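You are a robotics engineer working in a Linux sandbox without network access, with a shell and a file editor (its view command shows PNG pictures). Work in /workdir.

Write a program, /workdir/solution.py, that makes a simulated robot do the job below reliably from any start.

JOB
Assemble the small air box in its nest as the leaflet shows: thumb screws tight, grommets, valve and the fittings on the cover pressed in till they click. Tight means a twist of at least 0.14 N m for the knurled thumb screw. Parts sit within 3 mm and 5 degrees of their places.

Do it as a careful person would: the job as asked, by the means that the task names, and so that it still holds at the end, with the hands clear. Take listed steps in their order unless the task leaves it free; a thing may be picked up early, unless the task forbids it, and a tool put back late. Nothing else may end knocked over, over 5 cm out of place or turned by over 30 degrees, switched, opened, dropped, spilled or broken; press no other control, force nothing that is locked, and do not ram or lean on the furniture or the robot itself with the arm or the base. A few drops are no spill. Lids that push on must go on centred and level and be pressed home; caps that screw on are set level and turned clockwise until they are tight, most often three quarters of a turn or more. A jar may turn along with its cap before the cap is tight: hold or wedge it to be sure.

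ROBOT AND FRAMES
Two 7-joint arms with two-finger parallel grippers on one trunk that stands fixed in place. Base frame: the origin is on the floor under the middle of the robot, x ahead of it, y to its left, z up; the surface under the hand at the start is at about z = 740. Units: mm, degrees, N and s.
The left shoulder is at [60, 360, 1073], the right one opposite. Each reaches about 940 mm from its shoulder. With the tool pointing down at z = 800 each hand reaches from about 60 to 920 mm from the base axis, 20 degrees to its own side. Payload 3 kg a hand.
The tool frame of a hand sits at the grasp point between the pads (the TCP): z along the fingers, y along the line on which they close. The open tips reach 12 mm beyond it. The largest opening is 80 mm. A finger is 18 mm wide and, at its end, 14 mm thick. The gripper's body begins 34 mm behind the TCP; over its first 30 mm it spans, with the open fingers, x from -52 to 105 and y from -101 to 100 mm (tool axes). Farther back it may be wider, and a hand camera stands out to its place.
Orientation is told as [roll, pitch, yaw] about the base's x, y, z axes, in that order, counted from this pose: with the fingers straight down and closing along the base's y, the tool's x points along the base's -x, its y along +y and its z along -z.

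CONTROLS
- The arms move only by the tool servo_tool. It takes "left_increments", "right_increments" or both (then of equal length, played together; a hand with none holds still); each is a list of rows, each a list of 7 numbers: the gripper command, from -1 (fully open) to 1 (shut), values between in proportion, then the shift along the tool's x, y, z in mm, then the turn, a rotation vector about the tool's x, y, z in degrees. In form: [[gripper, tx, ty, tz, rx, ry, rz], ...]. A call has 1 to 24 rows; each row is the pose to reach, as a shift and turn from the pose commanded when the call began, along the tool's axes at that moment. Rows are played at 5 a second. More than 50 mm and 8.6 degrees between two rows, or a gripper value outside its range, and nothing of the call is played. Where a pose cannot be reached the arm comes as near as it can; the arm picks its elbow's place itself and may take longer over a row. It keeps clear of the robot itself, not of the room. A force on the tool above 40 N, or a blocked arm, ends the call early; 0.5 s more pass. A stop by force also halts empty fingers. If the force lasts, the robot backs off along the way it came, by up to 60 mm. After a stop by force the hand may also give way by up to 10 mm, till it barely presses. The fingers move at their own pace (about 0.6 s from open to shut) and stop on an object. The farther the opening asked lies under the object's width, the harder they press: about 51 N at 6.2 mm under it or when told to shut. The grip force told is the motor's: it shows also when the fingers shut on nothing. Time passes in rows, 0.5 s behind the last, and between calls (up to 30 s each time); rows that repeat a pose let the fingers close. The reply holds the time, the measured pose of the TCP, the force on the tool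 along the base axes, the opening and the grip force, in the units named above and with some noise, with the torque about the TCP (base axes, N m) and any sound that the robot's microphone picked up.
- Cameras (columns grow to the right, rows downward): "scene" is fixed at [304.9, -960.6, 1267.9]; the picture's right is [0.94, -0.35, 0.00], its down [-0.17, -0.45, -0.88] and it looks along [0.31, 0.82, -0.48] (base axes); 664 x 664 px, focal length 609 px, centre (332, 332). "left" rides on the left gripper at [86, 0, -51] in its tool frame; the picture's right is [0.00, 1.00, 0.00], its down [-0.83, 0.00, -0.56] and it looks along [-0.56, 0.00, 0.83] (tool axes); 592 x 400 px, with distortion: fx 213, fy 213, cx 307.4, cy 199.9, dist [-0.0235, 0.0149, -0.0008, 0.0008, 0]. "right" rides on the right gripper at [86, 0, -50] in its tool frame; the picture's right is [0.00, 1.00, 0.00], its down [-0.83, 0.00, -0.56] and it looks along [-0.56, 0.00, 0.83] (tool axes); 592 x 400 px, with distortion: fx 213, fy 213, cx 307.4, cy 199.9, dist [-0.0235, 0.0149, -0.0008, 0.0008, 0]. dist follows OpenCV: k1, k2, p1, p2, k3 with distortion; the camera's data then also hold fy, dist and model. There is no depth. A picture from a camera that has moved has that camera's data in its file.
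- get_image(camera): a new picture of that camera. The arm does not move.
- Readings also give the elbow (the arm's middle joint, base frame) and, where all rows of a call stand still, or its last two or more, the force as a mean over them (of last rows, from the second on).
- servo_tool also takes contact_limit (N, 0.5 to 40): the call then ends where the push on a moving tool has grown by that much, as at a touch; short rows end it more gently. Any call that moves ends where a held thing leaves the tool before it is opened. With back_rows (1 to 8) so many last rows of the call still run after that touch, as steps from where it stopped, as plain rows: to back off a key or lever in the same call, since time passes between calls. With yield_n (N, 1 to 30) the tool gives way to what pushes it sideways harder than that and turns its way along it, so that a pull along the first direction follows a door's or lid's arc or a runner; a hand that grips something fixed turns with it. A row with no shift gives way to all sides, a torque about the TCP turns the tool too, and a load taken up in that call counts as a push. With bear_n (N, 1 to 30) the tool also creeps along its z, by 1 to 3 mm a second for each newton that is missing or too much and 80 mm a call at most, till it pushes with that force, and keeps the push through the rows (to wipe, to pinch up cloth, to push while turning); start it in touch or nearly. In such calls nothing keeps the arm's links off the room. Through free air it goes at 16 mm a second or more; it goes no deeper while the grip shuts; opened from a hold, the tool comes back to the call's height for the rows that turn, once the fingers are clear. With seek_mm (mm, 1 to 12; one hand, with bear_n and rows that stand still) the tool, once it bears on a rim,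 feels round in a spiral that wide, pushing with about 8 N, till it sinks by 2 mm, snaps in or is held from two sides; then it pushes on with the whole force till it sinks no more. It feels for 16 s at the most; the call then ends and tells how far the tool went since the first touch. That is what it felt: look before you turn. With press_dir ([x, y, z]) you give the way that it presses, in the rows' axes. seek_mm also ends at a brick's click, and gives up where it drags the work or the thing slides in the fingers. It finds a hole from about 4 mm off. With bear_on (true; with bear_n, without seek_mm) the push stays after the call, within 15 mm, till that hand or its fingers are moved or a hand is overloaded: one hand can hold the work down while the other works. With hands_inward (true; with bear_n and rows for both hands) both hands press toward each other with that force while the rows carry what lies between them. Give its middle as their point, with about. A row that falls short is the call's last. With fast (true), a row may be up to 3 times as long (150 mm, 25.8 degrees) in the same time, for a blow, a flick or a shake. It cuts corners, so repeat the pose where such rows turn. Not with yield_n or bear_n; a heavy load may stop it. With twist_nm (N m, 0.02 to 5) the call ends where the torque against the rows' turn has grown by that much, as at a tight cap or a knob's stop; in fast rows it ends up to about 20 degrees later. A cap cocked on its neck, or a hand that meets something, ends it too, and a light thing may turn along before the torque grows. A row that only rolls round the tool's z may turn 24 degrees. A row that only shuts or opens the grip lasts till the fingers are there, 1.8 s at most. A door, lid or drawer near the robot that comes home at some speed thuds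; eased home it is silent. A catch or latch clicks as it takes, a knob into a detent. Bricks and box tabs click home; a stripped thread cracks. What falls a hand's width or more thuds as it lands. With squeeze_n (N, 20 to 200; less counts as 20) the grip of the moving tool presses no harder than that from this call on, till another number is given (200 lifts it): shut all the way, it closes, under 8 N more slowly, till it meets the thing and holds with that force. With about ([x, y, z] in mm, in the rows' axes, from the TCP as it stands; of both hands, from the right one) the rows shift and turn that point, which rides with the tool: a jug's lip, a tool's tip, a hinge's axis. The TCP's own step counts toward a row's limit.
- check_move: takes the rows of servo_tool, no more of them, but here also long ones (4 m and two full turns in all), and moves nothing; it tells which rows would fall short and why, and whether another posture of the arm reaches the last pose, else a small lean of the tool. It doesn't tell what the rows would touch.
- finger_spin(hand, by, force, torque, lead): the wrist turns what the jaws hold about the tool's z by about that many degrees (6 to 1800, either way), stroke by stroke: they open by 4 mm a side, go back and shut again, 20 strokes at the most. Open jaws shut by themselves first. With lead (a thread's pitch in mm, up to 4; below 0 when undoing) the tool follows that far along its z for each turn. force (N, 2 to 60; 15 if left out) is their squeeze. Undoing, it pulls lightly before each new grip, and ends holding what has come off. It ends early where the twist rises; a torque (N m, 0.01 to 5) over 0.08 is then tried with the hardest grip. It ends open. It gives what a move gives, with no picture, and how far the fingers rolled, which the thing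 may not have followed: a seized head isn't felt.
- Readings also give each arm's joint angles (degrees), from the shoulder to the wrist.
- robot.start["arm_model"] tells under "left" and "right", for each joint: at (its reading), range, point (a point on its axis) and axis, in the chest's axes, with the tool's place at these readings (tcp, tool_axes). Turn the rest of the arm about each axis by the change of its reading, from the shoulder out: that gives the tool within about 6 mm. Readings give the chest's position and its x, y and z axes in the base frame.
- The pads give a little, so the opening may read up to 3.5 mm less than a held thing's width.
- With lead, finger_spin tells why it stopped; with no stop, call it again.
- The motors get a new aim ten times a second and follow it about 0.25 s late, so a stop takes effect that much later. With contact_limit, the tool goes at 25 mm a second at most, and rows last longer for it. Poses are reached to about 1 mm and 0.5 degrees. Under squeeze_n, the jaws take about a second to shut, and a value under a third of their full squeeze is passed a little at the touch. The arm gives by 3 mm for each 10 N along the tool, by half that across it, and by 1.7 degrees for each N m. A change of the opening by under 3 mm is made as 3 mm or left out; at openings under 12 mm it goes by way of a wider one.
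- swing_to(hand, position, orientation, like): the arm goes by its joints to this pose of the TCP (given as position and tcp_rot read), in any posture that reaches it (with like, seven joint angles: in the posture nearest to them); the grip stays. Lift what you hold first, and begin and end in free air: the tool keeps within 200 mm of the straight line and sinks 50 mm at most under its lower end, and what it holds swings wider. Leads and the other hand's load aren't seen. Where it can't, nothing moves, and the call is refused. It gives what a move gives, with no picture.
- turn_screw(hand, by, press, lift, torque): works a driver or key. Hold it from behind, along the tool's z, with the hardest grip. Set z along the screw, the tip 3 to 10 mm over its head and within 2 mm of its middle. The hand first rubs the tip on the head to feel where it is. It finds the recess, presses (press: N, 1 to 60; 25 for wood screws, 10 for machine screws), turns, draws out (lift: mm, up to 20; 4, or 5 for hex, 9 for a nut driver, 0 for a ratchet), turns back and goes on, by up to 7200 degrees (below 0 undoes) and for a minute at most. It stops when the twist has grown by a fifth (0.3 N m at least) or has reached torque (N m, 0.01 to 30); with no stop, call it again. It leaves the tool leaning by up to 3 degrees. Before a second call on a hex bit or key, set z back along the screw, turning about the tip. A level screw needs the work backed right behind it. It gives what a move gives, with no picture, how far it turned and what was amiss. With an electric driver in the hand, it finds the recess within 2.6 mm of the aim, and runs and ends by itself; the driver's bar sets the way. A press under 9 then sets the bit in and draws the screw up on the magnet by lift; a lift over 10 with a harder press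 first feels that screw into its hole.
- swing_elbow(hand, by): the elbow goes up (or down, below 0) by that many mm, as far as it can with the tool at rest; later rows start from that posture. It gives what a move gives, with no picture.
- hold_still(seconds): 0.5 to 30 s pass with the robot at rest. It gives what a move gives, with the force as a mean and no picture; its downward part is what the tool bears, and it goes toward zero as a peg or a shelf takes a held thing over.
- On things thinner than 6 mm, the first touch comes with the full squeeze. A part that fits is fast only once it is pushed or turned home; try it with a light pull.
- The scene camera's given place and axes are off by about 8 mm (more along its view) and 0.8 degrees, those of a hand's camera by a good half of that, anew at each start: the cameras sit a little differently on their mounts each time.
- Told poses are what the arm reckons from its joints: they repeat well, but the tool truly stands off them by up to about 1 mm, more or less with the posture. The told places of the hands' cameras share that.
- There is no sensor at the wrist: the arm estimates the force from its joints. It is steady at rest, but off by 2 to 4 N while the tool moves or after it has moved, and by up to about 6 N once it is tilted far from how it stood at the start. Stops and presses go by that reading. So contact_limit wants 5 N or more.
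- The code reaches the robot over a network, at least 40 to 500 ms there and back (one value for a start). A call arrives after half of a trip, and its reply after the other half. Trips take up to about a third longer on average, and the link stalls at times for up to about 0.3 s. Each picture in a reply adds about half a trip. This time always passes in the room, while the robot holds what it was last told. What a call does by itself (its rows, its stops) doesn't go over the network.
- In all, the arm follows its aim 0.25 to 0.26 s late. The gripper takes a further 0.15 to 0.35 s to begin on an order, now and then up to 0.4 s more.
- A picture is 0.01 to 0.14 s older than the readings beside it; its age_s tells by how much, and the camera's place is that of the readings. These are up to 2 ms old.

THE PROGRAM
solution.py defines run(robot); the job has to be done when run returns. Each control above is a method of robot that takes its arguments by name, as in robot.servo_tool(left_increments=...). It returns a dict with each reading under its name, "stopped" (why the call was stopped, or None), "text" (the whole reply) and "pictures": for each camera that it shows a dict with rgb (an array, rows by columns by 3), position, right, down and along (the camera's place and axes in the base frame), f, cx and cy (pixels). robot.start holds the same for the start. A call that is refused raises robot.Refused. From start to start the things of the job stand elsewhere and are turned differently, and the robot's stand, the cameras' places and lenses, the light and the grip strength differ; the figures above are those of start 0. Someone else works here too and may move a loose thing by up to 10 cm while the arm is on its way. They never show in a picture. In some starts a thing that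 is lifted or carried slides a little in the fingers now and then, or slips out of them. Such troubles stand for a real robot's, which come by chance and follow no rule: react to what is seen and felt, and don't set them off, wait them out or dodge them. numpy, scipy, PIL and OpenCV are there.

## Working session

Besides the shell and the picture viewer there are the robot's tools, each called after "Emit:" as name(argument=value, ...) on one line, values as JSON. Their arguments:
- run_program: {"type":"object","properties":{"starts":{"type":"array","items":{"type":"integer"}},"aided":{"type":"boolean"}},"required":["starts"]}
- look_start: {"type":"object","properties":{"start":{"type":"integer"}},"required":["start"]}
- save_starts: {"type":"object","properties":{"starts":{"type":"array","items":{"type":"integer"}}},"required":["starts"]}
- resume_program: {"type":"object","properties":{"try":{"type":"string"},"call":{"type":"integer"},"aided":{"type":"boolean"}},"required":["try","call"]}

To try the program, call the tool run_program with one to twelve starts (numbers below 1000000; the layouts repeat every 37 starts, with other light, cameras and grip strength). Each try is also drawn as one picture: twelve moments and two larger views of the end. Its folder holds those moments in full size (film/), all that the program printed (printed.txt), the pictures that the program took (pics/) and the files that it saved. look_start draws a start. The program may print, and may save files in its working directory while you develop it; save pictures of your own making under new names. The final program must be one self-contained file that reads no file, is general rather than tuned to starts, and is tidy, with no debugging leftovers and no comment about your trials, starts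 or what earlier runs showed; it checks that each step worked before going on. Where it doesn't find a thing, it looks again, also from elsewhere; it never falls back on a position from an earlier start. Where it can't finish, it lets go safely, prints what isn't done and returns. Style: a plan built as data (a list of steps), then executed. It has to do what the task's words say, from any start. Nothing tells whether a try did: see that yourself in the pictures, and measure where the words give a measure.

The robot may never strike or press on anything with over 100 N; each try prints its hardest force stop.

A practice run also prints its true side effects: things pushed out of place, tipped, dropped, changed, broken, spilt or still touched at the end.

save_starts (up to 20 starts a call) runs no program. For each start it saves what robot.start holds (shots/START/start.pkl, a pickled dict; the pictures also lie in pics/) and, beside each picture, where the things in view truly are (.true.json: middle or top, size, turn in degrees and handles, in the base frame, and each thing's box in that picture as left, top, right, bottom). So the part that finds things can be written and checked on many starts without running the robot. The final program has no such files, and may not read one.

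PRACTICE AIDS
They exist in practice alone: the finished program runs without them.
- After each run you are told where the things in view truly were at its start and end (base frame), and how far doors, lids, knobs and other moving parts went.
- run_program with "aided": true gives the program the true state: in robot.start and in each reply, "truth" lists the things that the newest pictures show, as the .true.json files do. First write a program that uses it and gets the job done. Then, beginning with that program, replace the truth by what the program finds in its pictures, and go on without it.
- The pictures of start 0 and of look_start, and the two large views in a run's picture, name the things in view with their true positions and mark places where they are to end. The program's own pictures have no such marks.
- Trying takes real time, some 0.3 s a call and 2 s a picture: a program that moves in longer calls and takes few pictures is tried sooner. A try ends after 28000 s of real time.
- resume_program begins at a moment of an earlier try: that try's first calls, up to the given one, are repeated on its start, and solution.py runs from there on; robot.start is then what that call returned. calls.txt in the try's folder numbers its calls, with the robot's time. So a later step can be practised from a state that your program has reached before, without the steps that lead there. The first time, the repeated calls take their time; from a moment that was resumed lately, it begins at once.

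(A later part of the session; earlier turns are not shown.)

```bash
cd /workdir && cat src/80_run.py exp/debug.py mk.sh tools/L.sh tools/sum.py
```

```text
# ------------------------------------------------------------------- the plan

@dataclass(frozen=True, eq=False)
class Step:
    action: object
    seat: Seat = None

    def __str__(self):
        return self.action.__name__.replace("_", " ") + (f" ({self.seat.kind})" if self.seat else "")


def steps(seats, *actions):
    return [Step(action, seat) for seat in seats for action in actions]


GROMMETS = [Seat("grommet", "housing", flat(*ear, 17), entry=7.8, let_go=3, push=30, rest=1.5) for ear in EARS]
BUSHES = [Seat("bush", "housing", flat(*ear, 18.5), entry=16.9, let_go=7) for ear in EARS]
BAFFLE = Seat("baffle", "housing", flat(-18, 0, 11), entry=22.3, let_go=12)
VALVE = Seat("valve", "housing", flat(*VALVE_BOSS, 12), entry=7.3, let_go=1, push=30, rest=5.1)
GRID = Seat("grid", "housing", flat(0, 0, 33.7), entry=28.3, let_go=3)
FILTER = Seat("filter", "housing", flat(0, 0, 44), entry=18, let_go=3)
COVER = Seat("cover", "housing", flat(0, 0, 63.1), entry=4.5, let_go=2.2)
SCREWS = [Seat("screw", "cover", flat(*LUGS[k], -0.6), entry=10.6, let_go=5.5) for k in (0, 3, 1, 2)]
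FITTINGS = [Seat("bung", "cover", flat(*BUNG_BOSS, 24), entry=7.5, let_go=2, push=30, rest=5.6),
            Seat("elbow", "cover", flat(*ELBOW_BOSS, 24, 180), entry=7.5, let_go=2, push=30, rest=5.6),
            Seat("sensor", "cover", flat(*SENSOR_BOSS, 25.1, -90), entry=6.6, let_go=2, push=30, rest=4.5),
            Seat("straightener", "cover", flat(*TUBE, 43.9), entry=13.7, let_go=2, push=8),
            Seat("cap", "cover", flat(*TUBE, 48.1), entry=9.5, let_go=2, push=30, rest=1.3)]

PLAN = [
    Step(Job.survey),
    *steps(GROMMETS, Job.fit_part, Job.press),
    *steps(BUSHES, Job.fit_part),
    *steps([BAFFLE], Job.fit_part),
    *steps(BUSHES, Job.inspect),
    *steps([VALVE], Job.fit_part, Job.press),
    *steps(BUSHES, Job.inspect),
    *steps([GRID, FILTER, COVER], Job.fit_part),
    *steps(SCREWS, Job.locate_base, Job.fit_part, Job.start_screw),
    *steps(SCREWS, Job.tighten),
    *steps(FITTINGS, Job.fit_part, Job.press),
    *steps(BUSHES, Job.inspect),
    Step(Job.hands_clear),
]
ATTEMPTS = 10


def attempt(job, step):
    """Carries out a step, or else recovers from the setback. After a pop, all that was pressed in is pressed again."""
    troubles = (Setback, job.arms[0].robot.Refused)
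    try:
        step.action(job, *[step.seat] * bool(step.seat))
        job.done.add(step)
    except troubles as setback:
        print(f"{step}: {setback}")
        job.tries[step] += ATTEMPTS if isinstance(setback, DeadEnd) else 1
        with contextlib.suppress(*troubles):
            job.recover()
            if job.tries[step] in (3, 6) and step.action is Job.fit_part:
                job.review()
    if "pop" in job.heard and job.faults["pop"] < ATTEMPTS:
        job.heard.clear()
        job.faults["pop"] += 1
        job.done -= {other for other in job.done if other.action is Job.press}


def run(robot):
    job = Job(robot, Counter(step.seat.kind for step in PLAN if step.action is Job.fit_part))
    while (to_do := [step for step in PLAN if step not in job.done]) and job.tries[to_do[0]] < ATTEMPTS:
        attempt(job, to_do[0])
    if to_do:
        attempt(job, PLAN[-1])
        print("Not done:", ", ".join(str(step) for step in PLAN if step not in job.done))
    else:
        print("The air box is assembled.")

# ======================= development only =======================
import pickle,time,os,resource,sys
np.set_printoptions(precision=1,suppress=True,linewidth=200)
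SEIS=os.path.exists('/workdir/SEIS')
CAP=4500
LOG=open('log.txt','w'); ST=dict(call=0,job=None,views=[],step=-1)
def log(*a):
    j=ST['job']; t=max(x.reply['t'] for x in j.arms) if j else 0
    print(f'[{ST["call"]} {t:.0f}s]',*a,file=LOG,flush=True)
class Counting:
    def __init__(s,r): s.r=r; s.start=r.start; s.Refused=r.Refused
    def __getattr__(s,n):
        def f(**k):
            ST['call']+=1; r=getattr(s.r,n)(**k)
            if n.startswith('swing'): log('     ',n)
            if r.get('heard'): log('     heard',r['heard'])
            if r.get('stopped') and 'changed by as much' not in r['stopped']: log('     stopped:',r['stopped'][:200])
            for key in r:
                if 'out of reach' in key and n!='swing_elbow': log('     ',key,r[key],r.get(key.split()[0]+'_joint angles'))
            for side in ('left','right'):
                q=r.get(side+'_joint angles')
                if q is not None and (abs(q[2])>90)!=ST.get(side,False): ST[side]=abs(q[2])>90; log('      posture',side,q)
            return r
        return f
def loc(p): return place(inverse(ST['job'].the('housing').pose),p)
def dT(T):
    R=T[:3,:3]; l=angle(R[:,2],-Z); return f"{'u' if R[2,0]>0 else 'd'}{l:.0f}"+(f"r{abs(angle(R[:,1],Z)-90):.0f}" if abs(R[2,1])>.1 else '')+f"y{heading(T@frame(R=DOWN)):.0f}"
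def dt(t): return f'{t.kind}{t.middle} t{tilt(t.pose):.0f} s{t.score:.2f}'
def wrap(cls,name,before=None,after=None):
    f=getattr(cls,name)
    @functools.wraps(f)
    def g(*a,**k):
        c=before(*a,**k) if before else None
        r=f(*a,**k)
        if after: after(c,r,*a,**k)
        return r
    setattr(cls,name,g)
def _look(c,v,arm):
    j=ST['job']; v.call=ST['call']
    ST['views'].append(dict(call=ST['call'],side=arm.side,tool=arm.told,opening=arm.opening,mount=(arm.rig.mount,arm.rig.offset),who=sys._getframe(2).f_code.co_name,
        things=[(t.kind,t.pose.astype('f4')) for t in j.things],held=arm.held and (arm.held.kind,arm.held.pose)))
    with open('looks.pkl','ab') as f: pickle.dump(ST['views'].pop(),f)
wrap(Arm,'look',after=_look)
wrap(Arm,'feel',after=lambda c,r,arm,T,*a:log(f'    feel {r:.1f} z{arm.pose[2,3]:.1f} xy{(arm.pose-T)[:2,3]}','touch' if arm.trouble else ''))
wrap(Arm,'bear',lambda arm,*a,**k:arm.pose,lambda c,r,arm,*a,**k:log(f'    bear{a[:2]}{k or ""} d{(arm.pose-c)[:3,3]} z{arm.pose[2,3]:.1f} F{arm.force}'))
wrap(Arm,'read',after=lambda c,r,arm,rep:(setattr(arm,'force',np.array(rep[arm.side+'_force'])),'fingers rolled' in rep and log('    spin',rep['fingers rolled'],f'z{arm.pose[2,3]:.1f}','other',rep[('left' if arm.side=='right' else 'right')+'_force'])))
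wrap(Bench,'take_stock',lambda j,*a:list(j.things),lambda c,r,j,v,*a:log(f'  stock({len(v)} views):',*[dt(t) for t in j.things if t not in c],'| missing',[k for k in j.wanted if j.missing(k)]))
wrap(Bench,'look_over',lambda j,box,*a:log('  look over',np.round(box)))
wrap(Bench,'measured',after=lambda c,r,j,t,v:log('  measured',dt(r),'local',loc(r.middle),'moved %.1f %.0f'%(np.linalg.norm(r.middle-t.middle),angle(r.pose[:3,2],t.pose[:3,2])),f'(was s{t.score:.2f})'))
wrap(Bench,'examine',after=lambda c,r,j,arm,t:r or log('  REFUTED',dt(t)))
wrap(Bench,'sighted',after=lambda c,r,j,t,v:(t.kind in('housing','cover','nest') or len(v)==1) and log(f'    sighted {t.kind} {(r.pose-t.pose)[:3,3]} {heading(r.pose)-heading(t.pose):.1f} s{r.score:.2f} n{len(v)}' if r is not t else f'    sighted {t.kind} FAILED'))
wrap(Job,'way',after=lambda c,r,j,*a:log('  way',r and ' > '.join(f'{"LR"[m.arm]}{"*"*m.start.pinched} w{m.width:.0f}/{m.opening:.0f} {dT(m.take)}-{dT(m.give)} t{tilt(m.end.thing.pose):.0f}{"H"*bool(m.end.seat)} ({m.effort:.1f}/{m.price:.1f})' for m in r)))
wrap(Job,'check_load',lambda j,arm,v:arm.held,lambda c,r,j,arm,v:log(f'    load {arm.held.middle-c.middle} {rotvec(arm.held.pose[:3,:3]@c.pose[:3,:3].T)}',f's{arm.held.score:.2f}' if arm.held is not c else 'NOFIT',f'w{arm.opening} gf{arm.grip_force}'))
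wrap(Job,'grip',after=lambda c,r,j,arm,k,w:log(f'    grip {bool(r)} w{arm.opening}/{w:.1f} gf{arm.grip_force}'))
wrap(Job,'insert',lambda j,arm,s,b=None:log('  insert'))
wrap(Job,'set_down',lambda j,*a:log('  set_down'))
wrap(Job,'release',after=lambda c,r,j,*a:log('  released at',loc(r.pose[:3,3]),'tilt %.1f'%tilt(r.pose)))
wrap(Job,'lies_in',after=lambda c,r,j,t,s:sys._getframe(2).f_code.co_name=='locate' and log('  seat',t.kind,(inverse(j.seated(s).pose)@t.pose)[:3,3],'tilt %.1f yaw %.2f'%(tilt(t.pose),(heading(inverse(j.seated(s).pose)@t.pose)+90)%180-90)))
wrap(Job,'has_slid',after=lambda c,r,j,a:r and log('  SLID'))
wrap(Job,'uncage',lambda j,t:j.caged(t) and log('  CAGED'))
wrap(Job,'stance',after=lambda c,r,j,*a:log('  stance',r[0].side,r[1] is not None and dT(r[1])))
def _play(c,r,arm,poses,*a,**k):
    if sys._getframe(2).f_code.co_name=='tighten': log(f'    turn {heading(c)-heading(arm.pose):.0f} tz{-arm.torque[2]:.2f} gf{arm.grip_force}')
wrap(Arm,'play',lambda arm,*a,**k:arm.pose,_play)
wrap(Arm,'jaws',after=lambda c,r,arm,o,**k:sys._getframe(2).f_code.co_name=='tighten' and log(f'    jaws {o} tz{-arm.torque[2]:.2f}'))
def seis(tag):
    if not ST.get('aided'): return
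    p=ST['job'].arms[0].robot.get_image(camera='scene'); t=p['truth']; t=t['things'] if isinstance(t,dict) else t
    ST['job'].heard|={w for w in CLICKS|{'pop'} if w in str(p.get('heard'))}
    H=ST['job'].the('housing').pose
    f=lambda n,g:' '.join(g(x,place(inverse(H),np.array(x['centre'],float))) for x in sorted(t,key=lambda x:x['centre']) if n in x['name'] and np.linalg.norm((np.array(x['centre'])-H[:3,3])[:2])<135)
    log('      truth',tag,'bu',f('bush',lambda x,p:f"z{x['centre'][2]:.0f}y{x['yaw']:.0f}"),'gr',f('grommet',lambda x,p:f"{x['centre'][2]:.0f}"),'sc',f('screw',lambda x,p:"%.0f,%.0f,%.0f"%tuple(x['centre'])+f"t{x.get('tilt')}"),'co',f('cover',lambda x,p:"%.0f,%.0f,%.0f"%tuple(x['centre'])),'ho',f('housing',lambda x,p:"%.0f,%.0f"%tuple(x['centre'][:2])))
wrap(Job,'grip_screw',after=lambda *a:seis('grip')); wrap(Arm,'spin',after=lambda *a:seis('spin'))
wrap(Job,'insert',after=lambda *a:GROUP or seis('insert'))
_print=print
def print(*a,**k):
    if 'file' not in k: log('!!',*a)
    _print(*a,**k)
SEATS=list(dict.fromkeys(s.seat for s in PLAN if s.seat))
_judged=judged
def judged(*a):
    r=_judged(*a)
    if sys._getframe(1).f_code.co_name=='inspect': log('  inspected',dt(r),loc(r.pose[:3,3]))
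    return r
try: START=int(os.getcwd().split('start')[-1])
except ValueError: START=0
GROUP={9:'A',8:'B',7:'C'}.get(START//100000)      # stress runs: parts are dropped on purpose
KINDS={'A':('grommet','bush','baffle','valve'),'B':('grid','filter','cover','screw','bung','elbow','sensor','straightener','cap'),'C':('baffle','valve','grid','filter','cover','straightener','cap')}.get(GROUP)
NAME={'grid':'grid','filter':'filter','cap':'cap'}
RNG=np.random.default_rng(START)
def truth_of(kind):
    if not ST.get('aided'): return
    p=ST['job'].arms[0].robot.get_image(camera='scene'); t=p['truth']; t=t['things'] if isinstance(t,dict) else t
    log('      TRUTH',*[f"{x['name']}{loc(np.array(x['centre'],float)).round()}t{x.get('tilt')}" for x in t if kind in x['name']])
if GROUP:
    CAP=2300; ATTEMPTS=5; _follow=Arm.follow
    def follow(arm,poses,opening=None):
        if arm.held and ST.get('drop')==arm.held.kind and sys._getframe(1).f_code.co_name=='go':
            ST['drop']=None; k=min(int(RNG.uniform(0.1,1.25)*len(poses)),len(poses)); poses=poses+poses[-1:]*3; w=arm.opening+10
            arm.play(poses[:max(k-6,1)]); rows=arm.rows(poses[max(k-6,1):k+3])
            for r in rows[arm.side+'_increments'][-3:]: r[0]=1-w/40
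            arm.read(arm.robot.servo_tool(**rows)); arm.jaws(w); log('  DROPPED',arm.held.kind,'at',loc(place(arm.pose,arm.held.middle)),f'{k}/{len(poses)-3}'); truth_of(arm.held.kind)
            raise Lost('dropped on purpose')
        return _follow(arm,poses,opening)
    Arm.follow=follow
def state(j):
    ix=j.things.index
    return dict(things=[(t.kind,t.pose,t.score) for t in j.things],seats=[(SEATS.index(s),ix(t),0) for s,t in j.fitted.items()],mounts=[(a.rig.mount,a.rig.offset) for a in j.arms],sore=j.sore,last=j.last_seen,call=ST['call'],start=ST['start'],done=[PLAN.index(s) for s in j.done],heard=[j.heard])
def restore(j,d):
    j.things=[Thing(k,SHAPES[k],T,s) for k,T,s in d['things'] for k in [k.replace('trays','nest')]]; j.fitted={SEATS[s]:j.things[t] for s,t,a in d['seats']}; j.last_seen=d['last']; j.done={PLAN[m] for n in d['done'] for m in ([n] if n<14 or int(RESUME[0][:3])>42 else {14:[14,15,16,17],15:[18,19,20,21]}.get(n,[n+6]))}
    j.heard.update(*d['heard']); j.pressed={s.seat for s in j.done if s.action is Job.press}
    for a,m in zip(j.arms,d['mounts']): a.rig.mount,a.rig.offset=m
def run(robot):
    d=RESUME and pickle.load(open(f'/workdir/runs/{RESUME[0]}/state{RESUME[1]}.pkl','rb'))
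    if d: robot.start={**d['start'],**robot.start}; ST['call']=d['call']
    ST['start']={k:v for k,v in robot.start.items() if k not in('pictures','truth')}
    job=Job(Counting(robot),Counter(s.seat.kind for s in PLAN if s.action is Job.fit_part)); ST['job']=job; tries=job.tries
    if d: restore(job,d)
    ST['aided']='truth' in robot.start or SEIS
    if GROUP: job.done|={s for s in PLAN if s.seat and (s.seat.kind not in KINDS or s.action in(Job.start_screw,Job.tighten,Job.inspect) or s.seat in SCREWS[2:])}; dropped=set()
    while (to_do:=[s for s in PLAN if s not in job.done]) and tries[to_do[0]]<ATTEMPTS:
        step=to_do[0]; n=PLAN.index(step)
        if n>=STOP or job.arms[0].reply['t']>CAP or job.arms[1].reply['t']>CAP or os.path.exists('stop') or os.path.exists('../stop'): break
        if n and not os.path.exists(f'state{n}.pkl'): job.arms[0].play([job.arms[0].pose]); pickle.dump(state(job),open(f'state{n}.pkl','wb'))
        if GROUP and step.action is Job.fit_part and step not in dropped:
            dropped.add(step); ST['drop']=step.seat.kind if RNG.random()<(1 if step.seat.kind=='baffle' else 0.6) else None
        log(f'STEP {n} {step.action.__name__} {step.seat.kind if step.seat else ""} try {tries[step]+1} cpu {time.process_time():.0f}'); attempt(job,step)
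        if GROUP and step.seat and step not in job.done and tries[step]>=ATTEMPTS and step.seat is not COVER:
            log('!! GIVEN UP',step); truth_of(step.seat.kind); job.done|={s for s in PLAN if s.seat and s.seat.lines_up(step.seat) and s.seat.kind not in LARGE or s is step}
        if n>1 and not GROUP and step.action not in (Job.inspect,Job.locate_base): seis('')
        if n==0: log('leaflet',[(loc(t.pose[:3,3]),round(t.score,2)) for t in job.things if t.kind=='leaflet'],'mounts',*[(a.rig.mount[:3,3],rotvec(a.rig.mount[:3,:3]),a.rig.offset) for a in job.arms])
    if to_do: attempt(job,PLAN[-1])
    print(f'FAILED at {n}' if to_do else 'DONE',f't={job.arms[1].reply["t"]:.0f} cpu={time.process_time():.0f} mem={resource.getrusage(0).ru_maxrss/1e3:.0f}')
#!/bin/bash
# mk.sh [STOP [RUN STEP]] builds a logging solution.py; mk.sh final builds the plain one
cd /workdir
if [ "$1" = final ]; then cat src/[1-8]*.py > solution.py; else
cat src/[1-8]*.py exp/debug.py > solution.py; echo "STOP=${1:-99}" >> solution.py
if [ -n "$2" ]; then r=$2; echo "RESUME=('$r',$3)" >> solution.py; python3 -c "import pickle;print('$r call',pickle.load(open('runs/$r/state$3.pkl','rb'))['call'])"; else echo "RESUME=None" >> solution.py; fi; fi
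python3 -c "import solution" && python3 -m pyflakes solution.py 2>/dev/null | head
L () 
{ 
    awk -v a=$2 -v b=$3 '{c=substr($1,2)+0; if(c>=a&&c<=b) print}' runs/$1/log.txt | grep -av swing_elbow | cut -c1-${4:-170}
}
import sys,glob,re
for d in sorted(glob.glob(f'/workdir/runs/{sys.argv[1]}_start*'),key=lambda d:int(d.split('start')[1])):
    s=int(d.split('start')[1]); out=[]; step=''; n=dict(peck=0,over=0,swing=0,down=0)
    try: L=open(d+'/log.txt').read().split('\n')
    except: continue
    for l in L:
        m=re.search(r'STEP (\d+) (\w+) (\w*)',l)
        if m: step=f'{m[1]}{m[3][:4]}'
        c=l[1:].split(' ')[0]
        if '!!' in l: out.append(f'{step}@{c} '+re.sub(r'^\w+: ','',l.split('!! ')[1]))
        elif 'REFUTED' in l: out.append(f'{step}@{c} REF')
        elif 'heard' in l and 'snap' not in l: out.append(f'{step}@{c} '+l.split(']')[1].strip())
        elif 'out of reach' in l or 'left the tool' in l: out.append(f'{step}@{c} '+('reach' if 'reach' in l else 'LEFT'))
        n['over']+='look over' in l; n['swing']+='swing' in l; n['down']+='set_down' in l
    print(f'== {s} (L{s%37}) at {step} {L[-2][:14] if len(L)>1 else ""} over{n["over"]} swing{n["swing"]} down{n["down"]}:',' | '.join(out))
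```

```bash
cd /workdir && python3 tools/sum.py 052 | cut -c1-1100; ls runs | tr '\n' ' ' | cut -c1-1500
```

```text
== 148 (L0) at 5grom [2206 3381s] ! over78 swing385 down1: 3grom@164 REF | 5grom@342 REF | 5grom@408 REF | 5grom@502 REF | 5grom@665 fit part (grommet): the grommet is not where it was | 5grom@673 REF | 5grom@715 fit part (grommet): the jaws did not close on the grommet as planned | 5grom@733 REF | 5grom@860 REF | 5grom@905 REF | 5grom@1019 REF | 5grom@1091 REF | 5grom@1140 REF | 5grom@1170 REF | 5grom@1199 REF | 5grom@1319 fit part (grommet): the grommet is not where it was | 5grom@1433 REF | 5grom@1483 REF | 5grom@1704 REF | 5grom@1838 REF | 5grom@1883 REF | 5grom@1914 REF | 5grom@2030 REF | 5grom@2095 REF | 5grom@2146 REF | 5grom@2203 fit part (grommet): no grommet is to be seen | 5grom@2206 FAILED at 5 t=3381 cpu=404 mem=329
== 149 (L1) at 9bush [1111 1696s] ! over4 swing101 down2: 24cove@695 heard pop | 10bush@733 REF | 10bush@733 press (bush): the bush does not sit as deep as it should | 4grom@750 REF | 4grom@750 press (grommet): the grommet does not sit as deep as it should | 9bush@844 fit part (bush): there was no way to grip the bush | 9bush@852 fit part (bush): there was no way to grip the bush | 9bush@860 fit part (bush): there was no way to grip the bush | 9bush@965 fit part (bush): there was no way to grip the bush | 9bush@973 fit part (bush): there was no way to grip the bush | 9bush@981 fit part (bush): there was no way to grip the bush | 9bush@1083 fit part (bush): there was no way to grip the bush | 9bush@1092 fit part (bush): there was no way to grip the bush | 9bush@1100 fit part (bush): there was no way to grip the bush | 9bush@1108 fit part (bush): there was no way to grip the bush | 9bush@1111 FAILED at 9 t=1696 cpu=158 mem=331
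== 150 (L2) at 13baff [1974 3286s] ! over46 swing274 down1: 3grom@158 fit part (grommet): the grommet is not where it was | 3grom@168 REF | 13baff@484 REF | 13baff@484 fit part (baffle): the baffle is not where it was set down | 13baff@537 REF | 13baff@595 REF | 13baff@897 fit part (baffle): the baffle is not where it was | 13baff@918 REF | 13baff@976 REF | 13baff@1061 REF | 13baff@1112 REF | 13baff@1154 REF | 13baff@1359 REF | 13baff@1435 fit part (baffle): the baffle is not where it was | 13baff@1565 fit part (baffle): the baffle is not in the hand | 13baff@1632 fit part (baffle): the jaws did not close on the baffle as planned | 13baff@1641 REF | 13baff@1678 REF | 13baff@1705 REF | 13baff@1744 fit part (baffle): the jaws did not close on the baffle as planned | 13baff@1869 fit part (baffle): the jaws did not close on the baffle as planned | 13baff@1897 fit part (baffle): the jaws did not close on the baffle as planned | 13baff@1932 fit part (baffle): the jaws did not close on the baffle as planned | 13baff@1968 fit part (baffle): the jaws did not close on the baffle as planned | 1
== 151 (L3) at 54 [1466 3216s] ! over1 swing117 down3: 3grom@178 LEFT | 5grom@224 LEFT | 11bush@412 LEFT | 29scre@801 LEFT | 30scre@833 LEFT | 35scre@1022 LEFT | 37scre@1080 LEFT | 39scre@1137 LEFT | 39scre@1147 LEFT | 40scre@1177 LEFT | 41bung@1206 LEFT | 54@1466 DONE t=3216 cpu=97 mem=334
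== 152 (L4) at 5grom [1040 1790s] ! over34 swing151 down1: 3grom@157 LEFT | 5grom@215 LEFT | 5grom@218 fit part (grommet): the grommet is not in the hand | 5grom@260 LEFT | 5grom@261 heard thud, thud, thud, thud | 5grom@275 REF | 5grom@275 fit part (grommet): the grommet is not where it was set down | 5grom@319 REF | 5grom@571 REF | 5grom@620 REF | 5grom@649 REF | 5grom@689 REF | 5grom@730 REF | 5grom@813 REF | 5grom@882 REF | 5grom@1036 fit part (grommet): no grommet is to be seen | 5grom@1040 FAILED at 5 t=1790 cpu=152 mem=330
== 153 (L5) at 13baff [1462 2186s] ! over26 swing181 down6: 13baff@441 fit part (baffle): there is no place for the baffle | 13baff@460 REF | 13baff@526 fit part (baffle): the jaws did not close on the baffle as planned | 13baff@545 REF | 13baff@586 REF | 13baff@623 REF | 13baff@684 REF | 13baff@794 REF | 13baff@1053 fit part (baffle): there was no way to grip the baffle | 13baff@1168 fit part (baffle): there was no way to grip the baffle | 13baff@1187 fit part (baffle): there was no way to grip the baffle | 13baff@1205 fit part (baffle): there was no way to grip the baffle | 13baff@1314 fit part (baffle): there was no way to grip the baffle | 13baff@1324 REF | 13baff@1361 fit part (baffle): there was no way to grip the baffle | 13baff@1381 REF | 13baff@1428 fit part (baffle): the jaws did not close on the baffle as planned | 13baff@1458 fit part (baffle): the jaws did not close on the baffle as planned | 13baff@1462 FAILED at 13 t=2085 cpu=176 mem=326
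== 154 (L6) at 54 [1728 3081s] ! over4 swing147 down5: 1grom@119 LEFT | 1grom@121 fit part (grommet): the grommet is not in the hand | 3grom@200 fit part (grommet): the grommet is not where it was | 3grom@210 REF | 5grom@330 LEFT | 16bush@592 REF | 16bush@592 inspect (bush): the bush has left its place | 27scre@969 LEFT | 29scre@1006 LEFT | 32scre@1090 LEFT | 33scre@1139 LEFT | 35scre@1211 LEFT | 36scre@1248 LEFT | 37scre@1269 LEFT | 38scre@1299 LEFT | 38scre@1309 LEFT | 39scre@1330 LEFT | 40scre@1362 LEFT | 43elbo@1495 LEFT | 45sens@1578 LEFT | 54@1728 DONE t=3081 cpu=121 mem=336
== 155 (L7) at 32scre [2846 4537s] ! over55 swing358 down8: 3grom@159 LEFT | 3grom@162 fit part (grommet): the grommet is not in the hand | 13baff@572 REF | 13baff@748 REF | 13baff@845 REF | 13baff@878 REF | 13baff@1061 REF | 13baff@1123 LEFT | 13baff@1123 fit part (baffle): the left arm stopped: stopped in row 4 (left hand): the held thing left the tool; the commanded pose is now the measured one | 13baff@1178 fit part (baffle): the jaws did not close on the baffle as planned | 13baff@1210 fit part (baffle): the jaws did not close on the baffle as planned | 13baff@1310 REF | 13baff@1367 REF | 13baff@1427 REF | 13baff@1506 fit part (baffle): the jaws did not close on the baffle as planned | 13baff@1524 REF | 13baff@1612 REF | 13baff@1692 fit part (baffle): there was no way to grip the baffle | 13baff@1711 REF | 13baff@1793 REF | 13baff@1885 fit part (baffle): the jaws did not close on the baffle as planned | 13baff@2003 REF | 13baff@2114 REF | 17valv@2328 LEFT | 17valv@2328 fit part (valve): the left arm stopped: stopped in row 6 (left hand): the held thing left the tool; the command
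== 156 (L8) at 43elbo [2122 3921s] ! over37 swing246 down6: 3grom@152 REF | 9bush@333 LEFT | 23filt@717 LEFT | 23filt@717 fit part (filter): the left arm stopped: stopped in row 3 (left hand): the held thing left the tool; the commanded pose is now the measured one | 27scre@882 LEFT | 37scre@1119 LEFT | 37scre@1129 LEFT | 38scre@1157 LEFT | 43elbo@1370 LEFT | 43elbo@1370 fit part (elbow): the right arm stopped: stopped in row 6 (right hand): the held thing left the tool; the commanded pose is now the measured one | 43elbo@1414 LEFT | 43elbo@1422 heard thud | 43elbo@1422 LEFT | 43elbo@1422 fit part (elbow): the right arm stopped: stopped in row 4 (right hand): the held thing left the tool; the commanded pose is now the measured one | 43elbo@2117 fit part (elbow): no elbow is to be seen | 43elbo@2122 FAILED at 43 t=3794 cpu=138 mem=336
== 157 (L9) at 54 [2372 4057s] ! over8 swing197 down10: 1grom@242 fit part (grommet): the grommet does not go in | 5grom@363 REF | 26scre@1069 heard pop | 12bush@1102 REF | 12bush@1102 press (bush): the bush does not sit as deep as it should | 6grom@1118 REF | 6grom@1118 press (grommet): the grommet does not sit as deep as it should | 5grom@1162 fit part (grommet): the grommet is not where it was | 5grom@1195 LEFT | 5grom@1195 fit part (grommet): the right arm stopped: stopped in row 3 (right hand): the held thing left the tool; the commanded pose is now the measured one | 5grom@1227 fit part (grommet): the grommet is not where it was | 5grom@1348 fit part (grommet): the jaws did not close on the grommet as planned | 5grom@1402 LEFT | 5grom@1442 LEFT | 33scre@1731 LEFT | 36scre@1852 LEFT | 39scre@1935 LEFT | 39scre@1945 LEFT | 40scre@1966 LEFT | 40scre@1976 LEFT | 43elbo@2103 LEFT | 49cap@2295 fit part (cap): the jaws did not close on the cap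 as planned | 54@2372 DONE t=4057 cpu=215 mem=325
003_start6 004_start0 005_start0 006_start0 006_start37 007_start0 008_start0 009_start0 010_start0 011_start0 012_start0 013_start0 014_start0 015_start0 016_start0 017_start0 018_start0 018_start1 018_start2 018_start3 019_start10 019_start11 019_start12 019_start13 019_start14 019_start15 019_start4 019_start5 019_start6 019_start7 019_start8 019_start9 020_start16 020_start17 020_start18 020_start19 020_start20 020_start21 020_start22 020_start23 020_start24 020_start25 020_start26 021_start27 021_start28 021_start29 021_start30 021_start31 021_start32 021_start33 021_start34 021_start35 021_start36 022_start0 023_start0 024_start1 024_start2 025_start0 025_start1 025_start5 026_start0 026_start1 026_start16 026_start3 026_start31 026_start5 026_start7 026_start9 027_start0 027_start1 027_start16 027_start3 027_start31 027_start5 027_start7 027_start9 028_start0 029_start0 030_start1 031_start1 032_start105 032_start110 032_start74 032_start77 032_start79 032_start81 032_start83 032_start90 033_start77 034_start77 035_start77 036_start77 037_start105 038_start105 039_start105 040_start105 041_start0 042_start113 042_start115 042_start117 042_start119 042_start121 042_start122 042_start123 042_start124 043_start123 044_start123 045_start123 046_start123 047_start123 048_start123 049_start123 050_start123 051_start124 052_start148 052_start149 052_start150 052_start151 052_start152 052_start153 052_start154 052_start155 052_start156 052_start157 053_start800026 053_start800
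```

```bash
cd /workdir && for f in runs/05[23]*/log.txt; do grep -a -B4 -A3 "grip .*/13.0" $f | grep -av "swing_elbow\|measured" | cut -c1-150 | sed "s|^|$(echo $f | cut -c6-22 | sed 's/_start/_/;s|/.*||') |"; done | head -90
```

```text
052_152 [214 360s]     feel -0.0 z764.2 xy[0.2 0.3] 
052_152 [216 363s]     grip True w8.6/13.0 gf10.1
052_152 [218 364s] !! fit part (grommet): the grommet is not in the hand
052_152 [221 369s]   look over [416. 716. 279. 579.]
052_152 --
052_152 [247 409s]   way L w13/27 d30y180-u44y180 t90 (1.9/4.4) > R w22/36 d30y180-u60y-105 t0H (0.5/1.6)
052_152 [254 430s]     feel -0.1 z764.1 xy[ 0.4 -0. ] 
052_152 [256 432s]     grip True w10.5/13.0 gf5.2
052_152 [258 434s]     load [ 2.1  0.  -0.6] [ 0.2 13.5 -0.2] s0.41 w10.5 gf6.0
052_152 [258 434s]   set_down
052_154 [219 319s]   way L w13/27 d30y-60-u44y180 t90 (1.9/4.4) > R w22/36 d30y180-u60y-90 t0H (0.5/1.6)
052_154 [225 336s]     feel -0.1 z764.1 xy[ 0.1 -0.2] 
052_154 [227 338s]     grip True w9.4/13.0 gf8.9
052_154 [229 340s]     load [-0.1 -0.4  0.1] [-0.3  2.7  0.2] s0.52 w9.4 gf8.9
052_154 [229 340s]   set_down
052_155 [150 223s]   way R w13/27 u30r7y-23-u0y150 t180 (3.1/3.1) > R w13/27 d30y120-u44y180 t90 (1.9/4.4) > R w22/36 d30y180-u60y-75 t0H (0.5/1.6)
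052_155 [158 249s]     feel -0.5 z764.4 xy[-0.6 -0.2] 
052_155 [160 252s]     grip True w8.9/13.0 gf8.5
052_155 [162 254s] !! fit part (grommet): the grommet is not in the hand
052_155 [165 258s]   look over [ 494.  794. -154.  146.]
053_900021 [154 258s]   way R w13/27 u45y45-d29y150 t90 (4.2/6.4) > R w22/36 u45y150-d45y105 t0H (0.8/1.9)
053_900021 [162 285s]     feel 0.1 z764.8 xy[ 0.4 -0.4] 
053_900021 [164 288s]     grip True w9.9/13.0 gf6.1
053_900021 [166 289s]     load [ 0.2 -0.   0.4] [ 0.  -2.5  0.1] s0.53 w9.9 gf5.5
053_900021 [166 289s]   set_down
053_900021 [169 299s]     feel 0.7 z756.5 xy[ 0.9 -0.2] 
053_900030 [1238 2171s]     feel -0.3 z764.4 xy[-0.   0.5] 
053_900030 [1240 2174s]     grip True w9.1/13.0 gf8.7
053_900030 [1241 2176s] !! fit part (grommet): the grommet has slipped from the hand
053_900030 [1244 2179s]   look over [ 317.  617. -201.   99.]
053_900035 [414 690s]     feel -0.6 z764.3 xy[-0.6 -0.3] 
053_900035 [416 693s]     grip True w8.9/13.0 gf7.9
053_900035 [417 694s] !! fit part (grommet): the grommet has slipped from the hand
053_900035 [420 698s]   look over [666. 966. 182. 482.]
053_900035 --
053_900035 [1191 1992s]   way L w13/27 u45y135-d29y180 t90 (2.9/5.1) > R w22/36 u45y180-d45y75 t0H (1.0/2.1)
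053_900035 [1196 2017s]     feel 0.3 z765.1 xy[-0.1  0.2] 
053_900035 [1198 2020s]     grip True w9.5/13.0 gf7.3
053_900035 [1199 2022s] !! fit part (grommet): the grommet has slipped from the hand
053_900035 [1202 2025s]   look over [667. 967. 180. 480.]
053_900035 --
053_900035 [1245 2098s]   way L w13/27 u0y-30-u0y-165 t180 (1.2/1.2) > R w13/27 d30y135-u44y120 t90 (1.9/4.4) > R w22/36 d30y120-u60y-105 t0H (0.5/1.6)
053_900035 [1253 2129s]     feel 0.3 z763.0 xy[-0.3  0.5] 
053_900035 [1255 2132s]     grip True w8.2/13.0 gf10.9
053_900035 [1256 2134s] !! fit part (grommet): the grommet has slipped from the hand
053_900035 [1259 2137s]   look over [668. 968. 180. 480.]
```

```bash
cd /workdir && ls runs/053_start900035 | head -30; sed -n '412,418p' runs/053_start900035/calls.txt | cut -c1-400; . tools/L.sh; L 053_start900035 405 418; L 053_start900035 1245 1257; L 052_start152 208 218; L 052_start154 112 121;  L 052_start151 172 182
```

```text
calls.txt
film
film.png
log.txt
looks.pkl
pics
printed.txt
solution.py
state1.pkl
state2.pkl
state3.pkl
state4.pkl
state5.pkl
412 685.4 s servo_tool
413 686.4 s servo_tool
414 689.9 s servo_tool
415 692.1 s servo_tool
416 693.0 s servo_tool
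417 694.4 s servo_tool
418 695.5 s servo_tool
[414 690s]     feel -0.6 z764.3 xy[-0.6 -0.3] 
[416 692s]      stopped: stopped in row 1 (left hand): the held thing left the tool; the commanded pose is now the measured one
[416 693s]     grip True w8.9/13.0 gf7.9
[417 694s] !! fit part (grommet): the grommet has slipped from the hand
[1245 2098s]   measured grommet[818.2 329.4 749.2] t180 s0.39 local [-279.1  258.8    9.2] moved 0.1 0 (was s0.43)
[1245 2098s]   CAGED
[1245 2098s]   way None
[1245 2098s]   way L w13/27 u0y-30-u0y-165 t180 (1.2/1.2) > R w13/27 d30y135-u44y120 t90 (1.9/4.4) > R w22/36 d30y120-u60y-105 t0H (0.5/1.6)
[1253 2129s]     feel 0.3 z763.0 xy[-0.3  0.5] 
[1254 2129s]      stopped: stopped in row 1 (left hand): the held thing left the tool; the commanded pose is now the measured one
[1255 2132s]     grip True w8.2/13.0 gf10.9
[1256 2134s] !! fit part (grommet): the grommet has slipped from the hand
[214 360s]     feel -0.0 z764.2 xy[0.2 0.3] 
[215 360s]      stopped: stopped in row 1 (left hand): the held thing left the tool; the commanded pose is now the measured one
[216 363s]     grip True w8.6/13.0 gf10.1
[218 364s] !! fit part (grommet): the grommet is not in the hand
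[117 174s]     feel -0.3 z773.8 xy[0.  0.3] 
[119 176s]      stopped: stopped in row 1 (left hand): the held thing left the tool; the commanded pose is now the measured one
[119 176s]     grip True w12.1/21.6 gf26.7
[121 178s] !! fit part (grommet): the grommet is not in the hand
[177 319s]     feel -0.0 z761.1 xy[0.2 0.4] 
[178 319s]      stopped: stopped in row 1 (right hand): the held thing left the tool; the commanded pose is now the measured one
[179 322s]     grip True w14.8/21.6 gf8.0
[181 324s]     load [-0.  -0.9 -0.4] [-0.1  5.1  0. ] s0.27 w14.8 gf8.3
[181 324s]   insert
```

```bash
cd /workdir && for f in runs/05[23]*/log.txt; do grep -a -B2 -A1 "grip .*/21.6" $f | grep -av "swing_elbow\|measured" | cut -c1-130 | sed "s|^|$(echo $f | cut -c6-22 | sed 's/_start/_/;s|/.*||') |" | awk '/stopped/{s="LEFT"} /grip/{g=$0; getline; print s, g, "||", substr($0,index($0,"]")+1,70); s=""}'; done | awk '{$1=$1};1' | cut -c1-140 | head -70
```

```text
052_148 [121 177s] grip True w16.0/21.6 gf5.4 || load [-0.1 -0.4 0.4] [ 0. 1.6 -0. ] s0.41 w16.0 gf5.8
052_148 [215 328s] grip True w16.0/21.6 gf5.0 || load [-0.2 -0.4 0.6] [-0. 1. -0.] s0.69 w16.0 gf4.8
052_149 [116 169s] grip True w15.7/21.6 gf6.4 || load [-0.2 1.1 -0.5] [ 0.2 -0.1 0. ] s0.47 w15.7 gf6.4
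052_149 [162 237s] grip True w15.7/21.6 gf6.4 || load [-0.1 -0.7 0. ] [-0.2 -0.4 -0. ] s0.40 w15.7 gf6.1
052_149 [209 304s] grip True w16.1/21.6 gf6.3 || load [-0.2 0.7 -0.4] [-0.1 3.6 0. ] s0.42 w16.1 gf6.5
052_149 [784 1194s] grip True w15.4/21.6 gf6.6 || load [-0.3 -1.4 -0.8] [ 0. 13.1 -0.4] s0.56 w15.4 gf6.2
052_149 [808 1233s] grip True w15.7/21.6 gf5.6 || load [ 0.1 -1.1 0.6] [-0.5 0.3 -0. ] s0.64 w15.7 gf5.1
052_150 [119 191s] grip True w16.4/21.6 gf7.4 || load [-0.3 0.5 0.2] [ 0.1 -0.8 0. ] s0.48 w16.4 gf7.5
052_150 [189 316s] grip True w15.8/21.6 gf7.2 || load [-0. 0.7 0.4] [-0.1 1.2 0. ] s0.45 w15.8 gf6.5
052_150 [262 431s] grip True w16.0/21.6 gf8.9 || load [-0. 0.5 0.7] [ 0.5 -1.6 -0.5] s0.51 w16.0 gf8.6
052_151 [116 212s] grip True w16.1/21.6 gf6.0 || load [-0.3 -0.9 -0.9] [ 0.5 3.1 -0. ] s0.37 w16.1 gf5.6
052_151 [179 322s] grip True w14.8/21.6 gf8.0 || load [-0. -0.9 -0.4] [-0.1 5.1 0. ] s0.27 w14.8 gf8.3
052_151 [225 410s] grip True w14.4/21.6 gf9.3 || load [-0.2 0.6 -0.7] [ 0.2 -2.5 0.1] s0.27 w14.4 gf9.1
052_152 [112 189s] grip True w15.1/21.6 gf6.5 || load [-0. -0.9 0.3] [ 0.2 -0.4 -0. ] s0.45 w15.1 gf7.0
052_152 [158 263s] grip True w15.1/21.6 gf7.0 || load [-0.1 -0.8 -0.2] [-0.2 2.1 -0. ] s0.42 w15.1 gf7.3
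052_153 [119 170s] grip True w15.9/21.6 gf4.3 || load [-0.2 -0.5 -0.2] [-0. 2.5 -0. ] s0.44 w15.9 gf4.0
052_153 [162 234s] grip True w15.9/21.6 gf6.9 || load [-0.1 -0.5 0. ] [-0.2 3.4 0. ] s0.42 w15.9 gf7.1
052_153 [240 363s] grip True w16.2/21.6 gf6.2 || load [-0. -0.3 0.6] [-0. 2.3 -0. ] s0.42 w16.2 gf5.5
052_154 [119 176s] grip True w12.1/21.6 gf26.7 || !! fit part (grommet): the grommet is not in the hand
052_154 [163 241s] grip True w15.2/21.6 gf9.6 || load [-0.1 -1.7 -0. ] [-0.3 2.2 -0. ] s0.38 w15.2 gf10.3
052_154 [258 398s] grip True w14.4/21.6 gf8.6 || load [-0.1 0. 0.4] [ 0. -0.8 0. ] s0.60 w14.4 gf8.6
052_154 [331 503s] grip True w14.8/21.6 gf8.3 || load [-0.1 -1.5 -0.3] [-0.4 -1.1 0.1] s0.44 w14.8 gf8.1
052_155 [115 176s] grip True w15.2/21.6 gf6.1 || load [-0. -0.7 0.6] [-0.1 1.9 -0. ] s0.50 w15.2 gf6.3
052_155 [249 402s] grip True w15.5/21.6 gf5.2 || load [-0.2 -0.6 -0.7] [ 0. 16.2 0.4] s0.59 w15.5 gf5.7
052_155 [277 453s] grip True w15.2/21.6 gf6.7 || load [-0.1 -0.3 0.9] [-0.1 -1.7 -0.1] s0.37 w15.2 gf5.9
052_155 [359 600s] grip True w15.2/21.6 gf5.6 || load [-0.3 -0.4 0.4] [-0.1 -0.5 -0.1] s0.50 w15.2 gf6.1
052_155 [2295 3596s] grip True w19.6/21.6 gf17.6 || load [0.2 0.2 0.3] [ 0.8 -1.8 -0. ] s0.53 w19.6 gf18.4
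052_156 [118 186s] grip True w16.7/21.6 gf8.0 || load [ 0.1 -1.1 0.7] [-0.5 1.3 0. ] s0.35 w16.7 gf8.0
052_156 [167 265s] grip True w16.1/21.6 gf8.2 || load [ 0. -1.6 -0.3] [-0.5 0.4 0. ] s0.40 w16.1 gf7.9
052_156 [229 369s] grip True w16.4/21.6 gf6.2 || load [ 0. -1.5 0.3] [-0.4 -3.6 -0.4] s0.43 w16.4 gf5.8
052_157 [118 171s] grip True w16.3/21.6 gf6.0 || load [-0. -1.8 -0.1] [-0. 2.7 -0. ] s0.35 w16.3 gf6.7
052_157 [274 356s] grip True w17.0/21.6 gf7.1 || load [-0. -1.2 -0.2] [-0.7 0.7 -0.1] s0.36 w17.0 gf7.0
052_157 [324 435s] grip True w16.6/21.6 gf6.8 || load [-0.1 -1.5 -0. ] [-0.9 1.5 0.1] s0.48 w16.6 gf7.6
052_157 [400 548s] grip True w16.3/21.6 gf5.6 || load [0.3 1.5 0.1] [ 0.3 -0.2 0.5] s0.51 w16.3 gf5.7
052_157 [1403 2110s] grip True w16.6/21.6 gf5.4 || load [-0.2 1.4 -0.7] [-0.1 -5.7 0.4] s0.28 w16.6 gf6.1
052_157 [1443 2175s] grip True w16.3/21.6 gf5.8 || load [0.1 1.4 0.4] [-0. -1.3 0.1] s0.52 w16.3 gf5.7
053_800029 [172 276s] grip True w16.3/21.6 gf5.8 || load [ 0.2 -0.7 -2. ] [-0.3 -5.3 -0. ] s0.55 w16.3 gf5.6
053_900004 [119 187s] grip True w15.0/21.6 gf8.2 || load [-0.2 -0.8 -0.5] [ 0. 2.9 -0. ] s0.36 w15.0 gf8.5
053_900004 [203 301s] grip True w16.5/21.6 gf6.9 || load [-0.3 -0.8 -0.5] [-0.2 1.2 0. ] s0.43 w16.5 gf7.2
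053_900004 [496 795s] grip True w12.2/21.6 gf6.9 || load [-0.4 -0.6 -0.7] [-0. -3. -0.] s0.42 w16.1 gf5.5
053_900021 [114 197s] grip True w15.2/21.6 gf7.4 || load [0.1 1.5 0.1] [-0. 0.8 0. ] s0.40 w15.2 gf6.9
053_900021 [189 332s] grip True w15.9/21.6 gf5.5 || load [ 0.4 -0.2 1. ] [ 0. -1.6 -0. ] s0.51 w15.9 gf5.8
053_900021 [296 517s] grip True w15.9/21.6 gf5.4 || load [-0.2 1.8 -1.2] [ 0.1 12.1 0.3] s0.49 w15.9 gf5.4
053_900021 [323 568s] grip True w15.9/21.6 gf5.6 || load [ 0.1 -0.1 0.4] [-0. -0.9 -0. ] s0.41 w15.9 gf5.7
053_900027 [123 204s] grip False w14.9/21.6 gf0.1 || !! fit part (grommet): the jaws did not close on the grommet as plann
053_900027 [147 246s] grip True w16.2/21.6 gf6.1 || load [-0.1 -0.5 -0.2] [ 0.1 2.9 -0. ] s0.44 w16.2 gf6.0
053_900027 [197 328s] grip True w16.5/21.6 gf5.8 || load [-0.2 0.7 -0.3] [0.6 0.5 0. ] s0.49 w16.5 gf4.8
053_900027 [240 399s] grip True w16.2/21.6 gf6.1 || load [ 0.4 0.9 -0.2] [ 0.1 -0. 0.2] s0.48 w16.2 gf5.9
053_900027 [286 481s] grip True w16.2/21.6 gf5.3 || load [-0.3 0.8 0.1] [-0.1 1.9 0.2] s0.48 w16.2 gf5.6
053_900027 [331 558s] grip True w15.9/21.6 gf5.7 || load [-0.2 0.9 -0.1] [ 0.2 -0. 0.3] s0.65 w15.9 gf6.8
053_900030 [119 195s] grip True w14.9/21.6 gf10.5 || load [-0.3 -0.2 -0.6] [-0.1 1.6 -0. ] s0.44 w14.9 gf10.7
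053_900030 [160 260s] grip True w16.3/21.6 gf6.2 || load [-0.1 -0.1 0.3] [-0.1 5.1 -0. ] s0.40 w16.3 gf6.2
053_900030 [221 376s] grip True w14.7/21.6 gf7.7 || load [-0. -0.4 -0.2] [-0.1 -0.1 -0.1] s0.47 w14.7 gf8.1
053_900030 [250 436s] grip True w16.5/21.6 gf6.9 || load [-0.1 -0.1 0.7] [-0.1 2.4 -0. ] s0.41 w16.3 gf7.1
053_900030 [301 522s] grip True w15.8/21.6 gf8.2 || load [-0.7 -0.4 1. ] [ 0.2 -21.3 0. ] s0.51 w15.8 gf8.6
053_900030 [327 568s] grip True w15.5/21.6 gf6.5 || load [-0.1 -0.4 0.9] [ 0. 0.9 -0. ] s0.50 w15.4 gf6.8
053_900035 [117 190s] grip True w16.1/21.6 gf5.2 || load [-0.1 -1. -0.8] [0.1 2. 0. ] s0.30 w16.1 gf5.4
053_900035 [263 407s] grip True w15.4/21.6 gf5.1 || load [-0.2 0.9 -0.1] [-0.5 1.7 0. ] s0.31 w15.4 gf5.8
053_900035 [320 510s] grip True w15.8/21.6 gf5.6 || load [-0.2 1.1 -0.2] [-0.4 -0.7 -0. ] s0.22 w15.8 gf6.1
```

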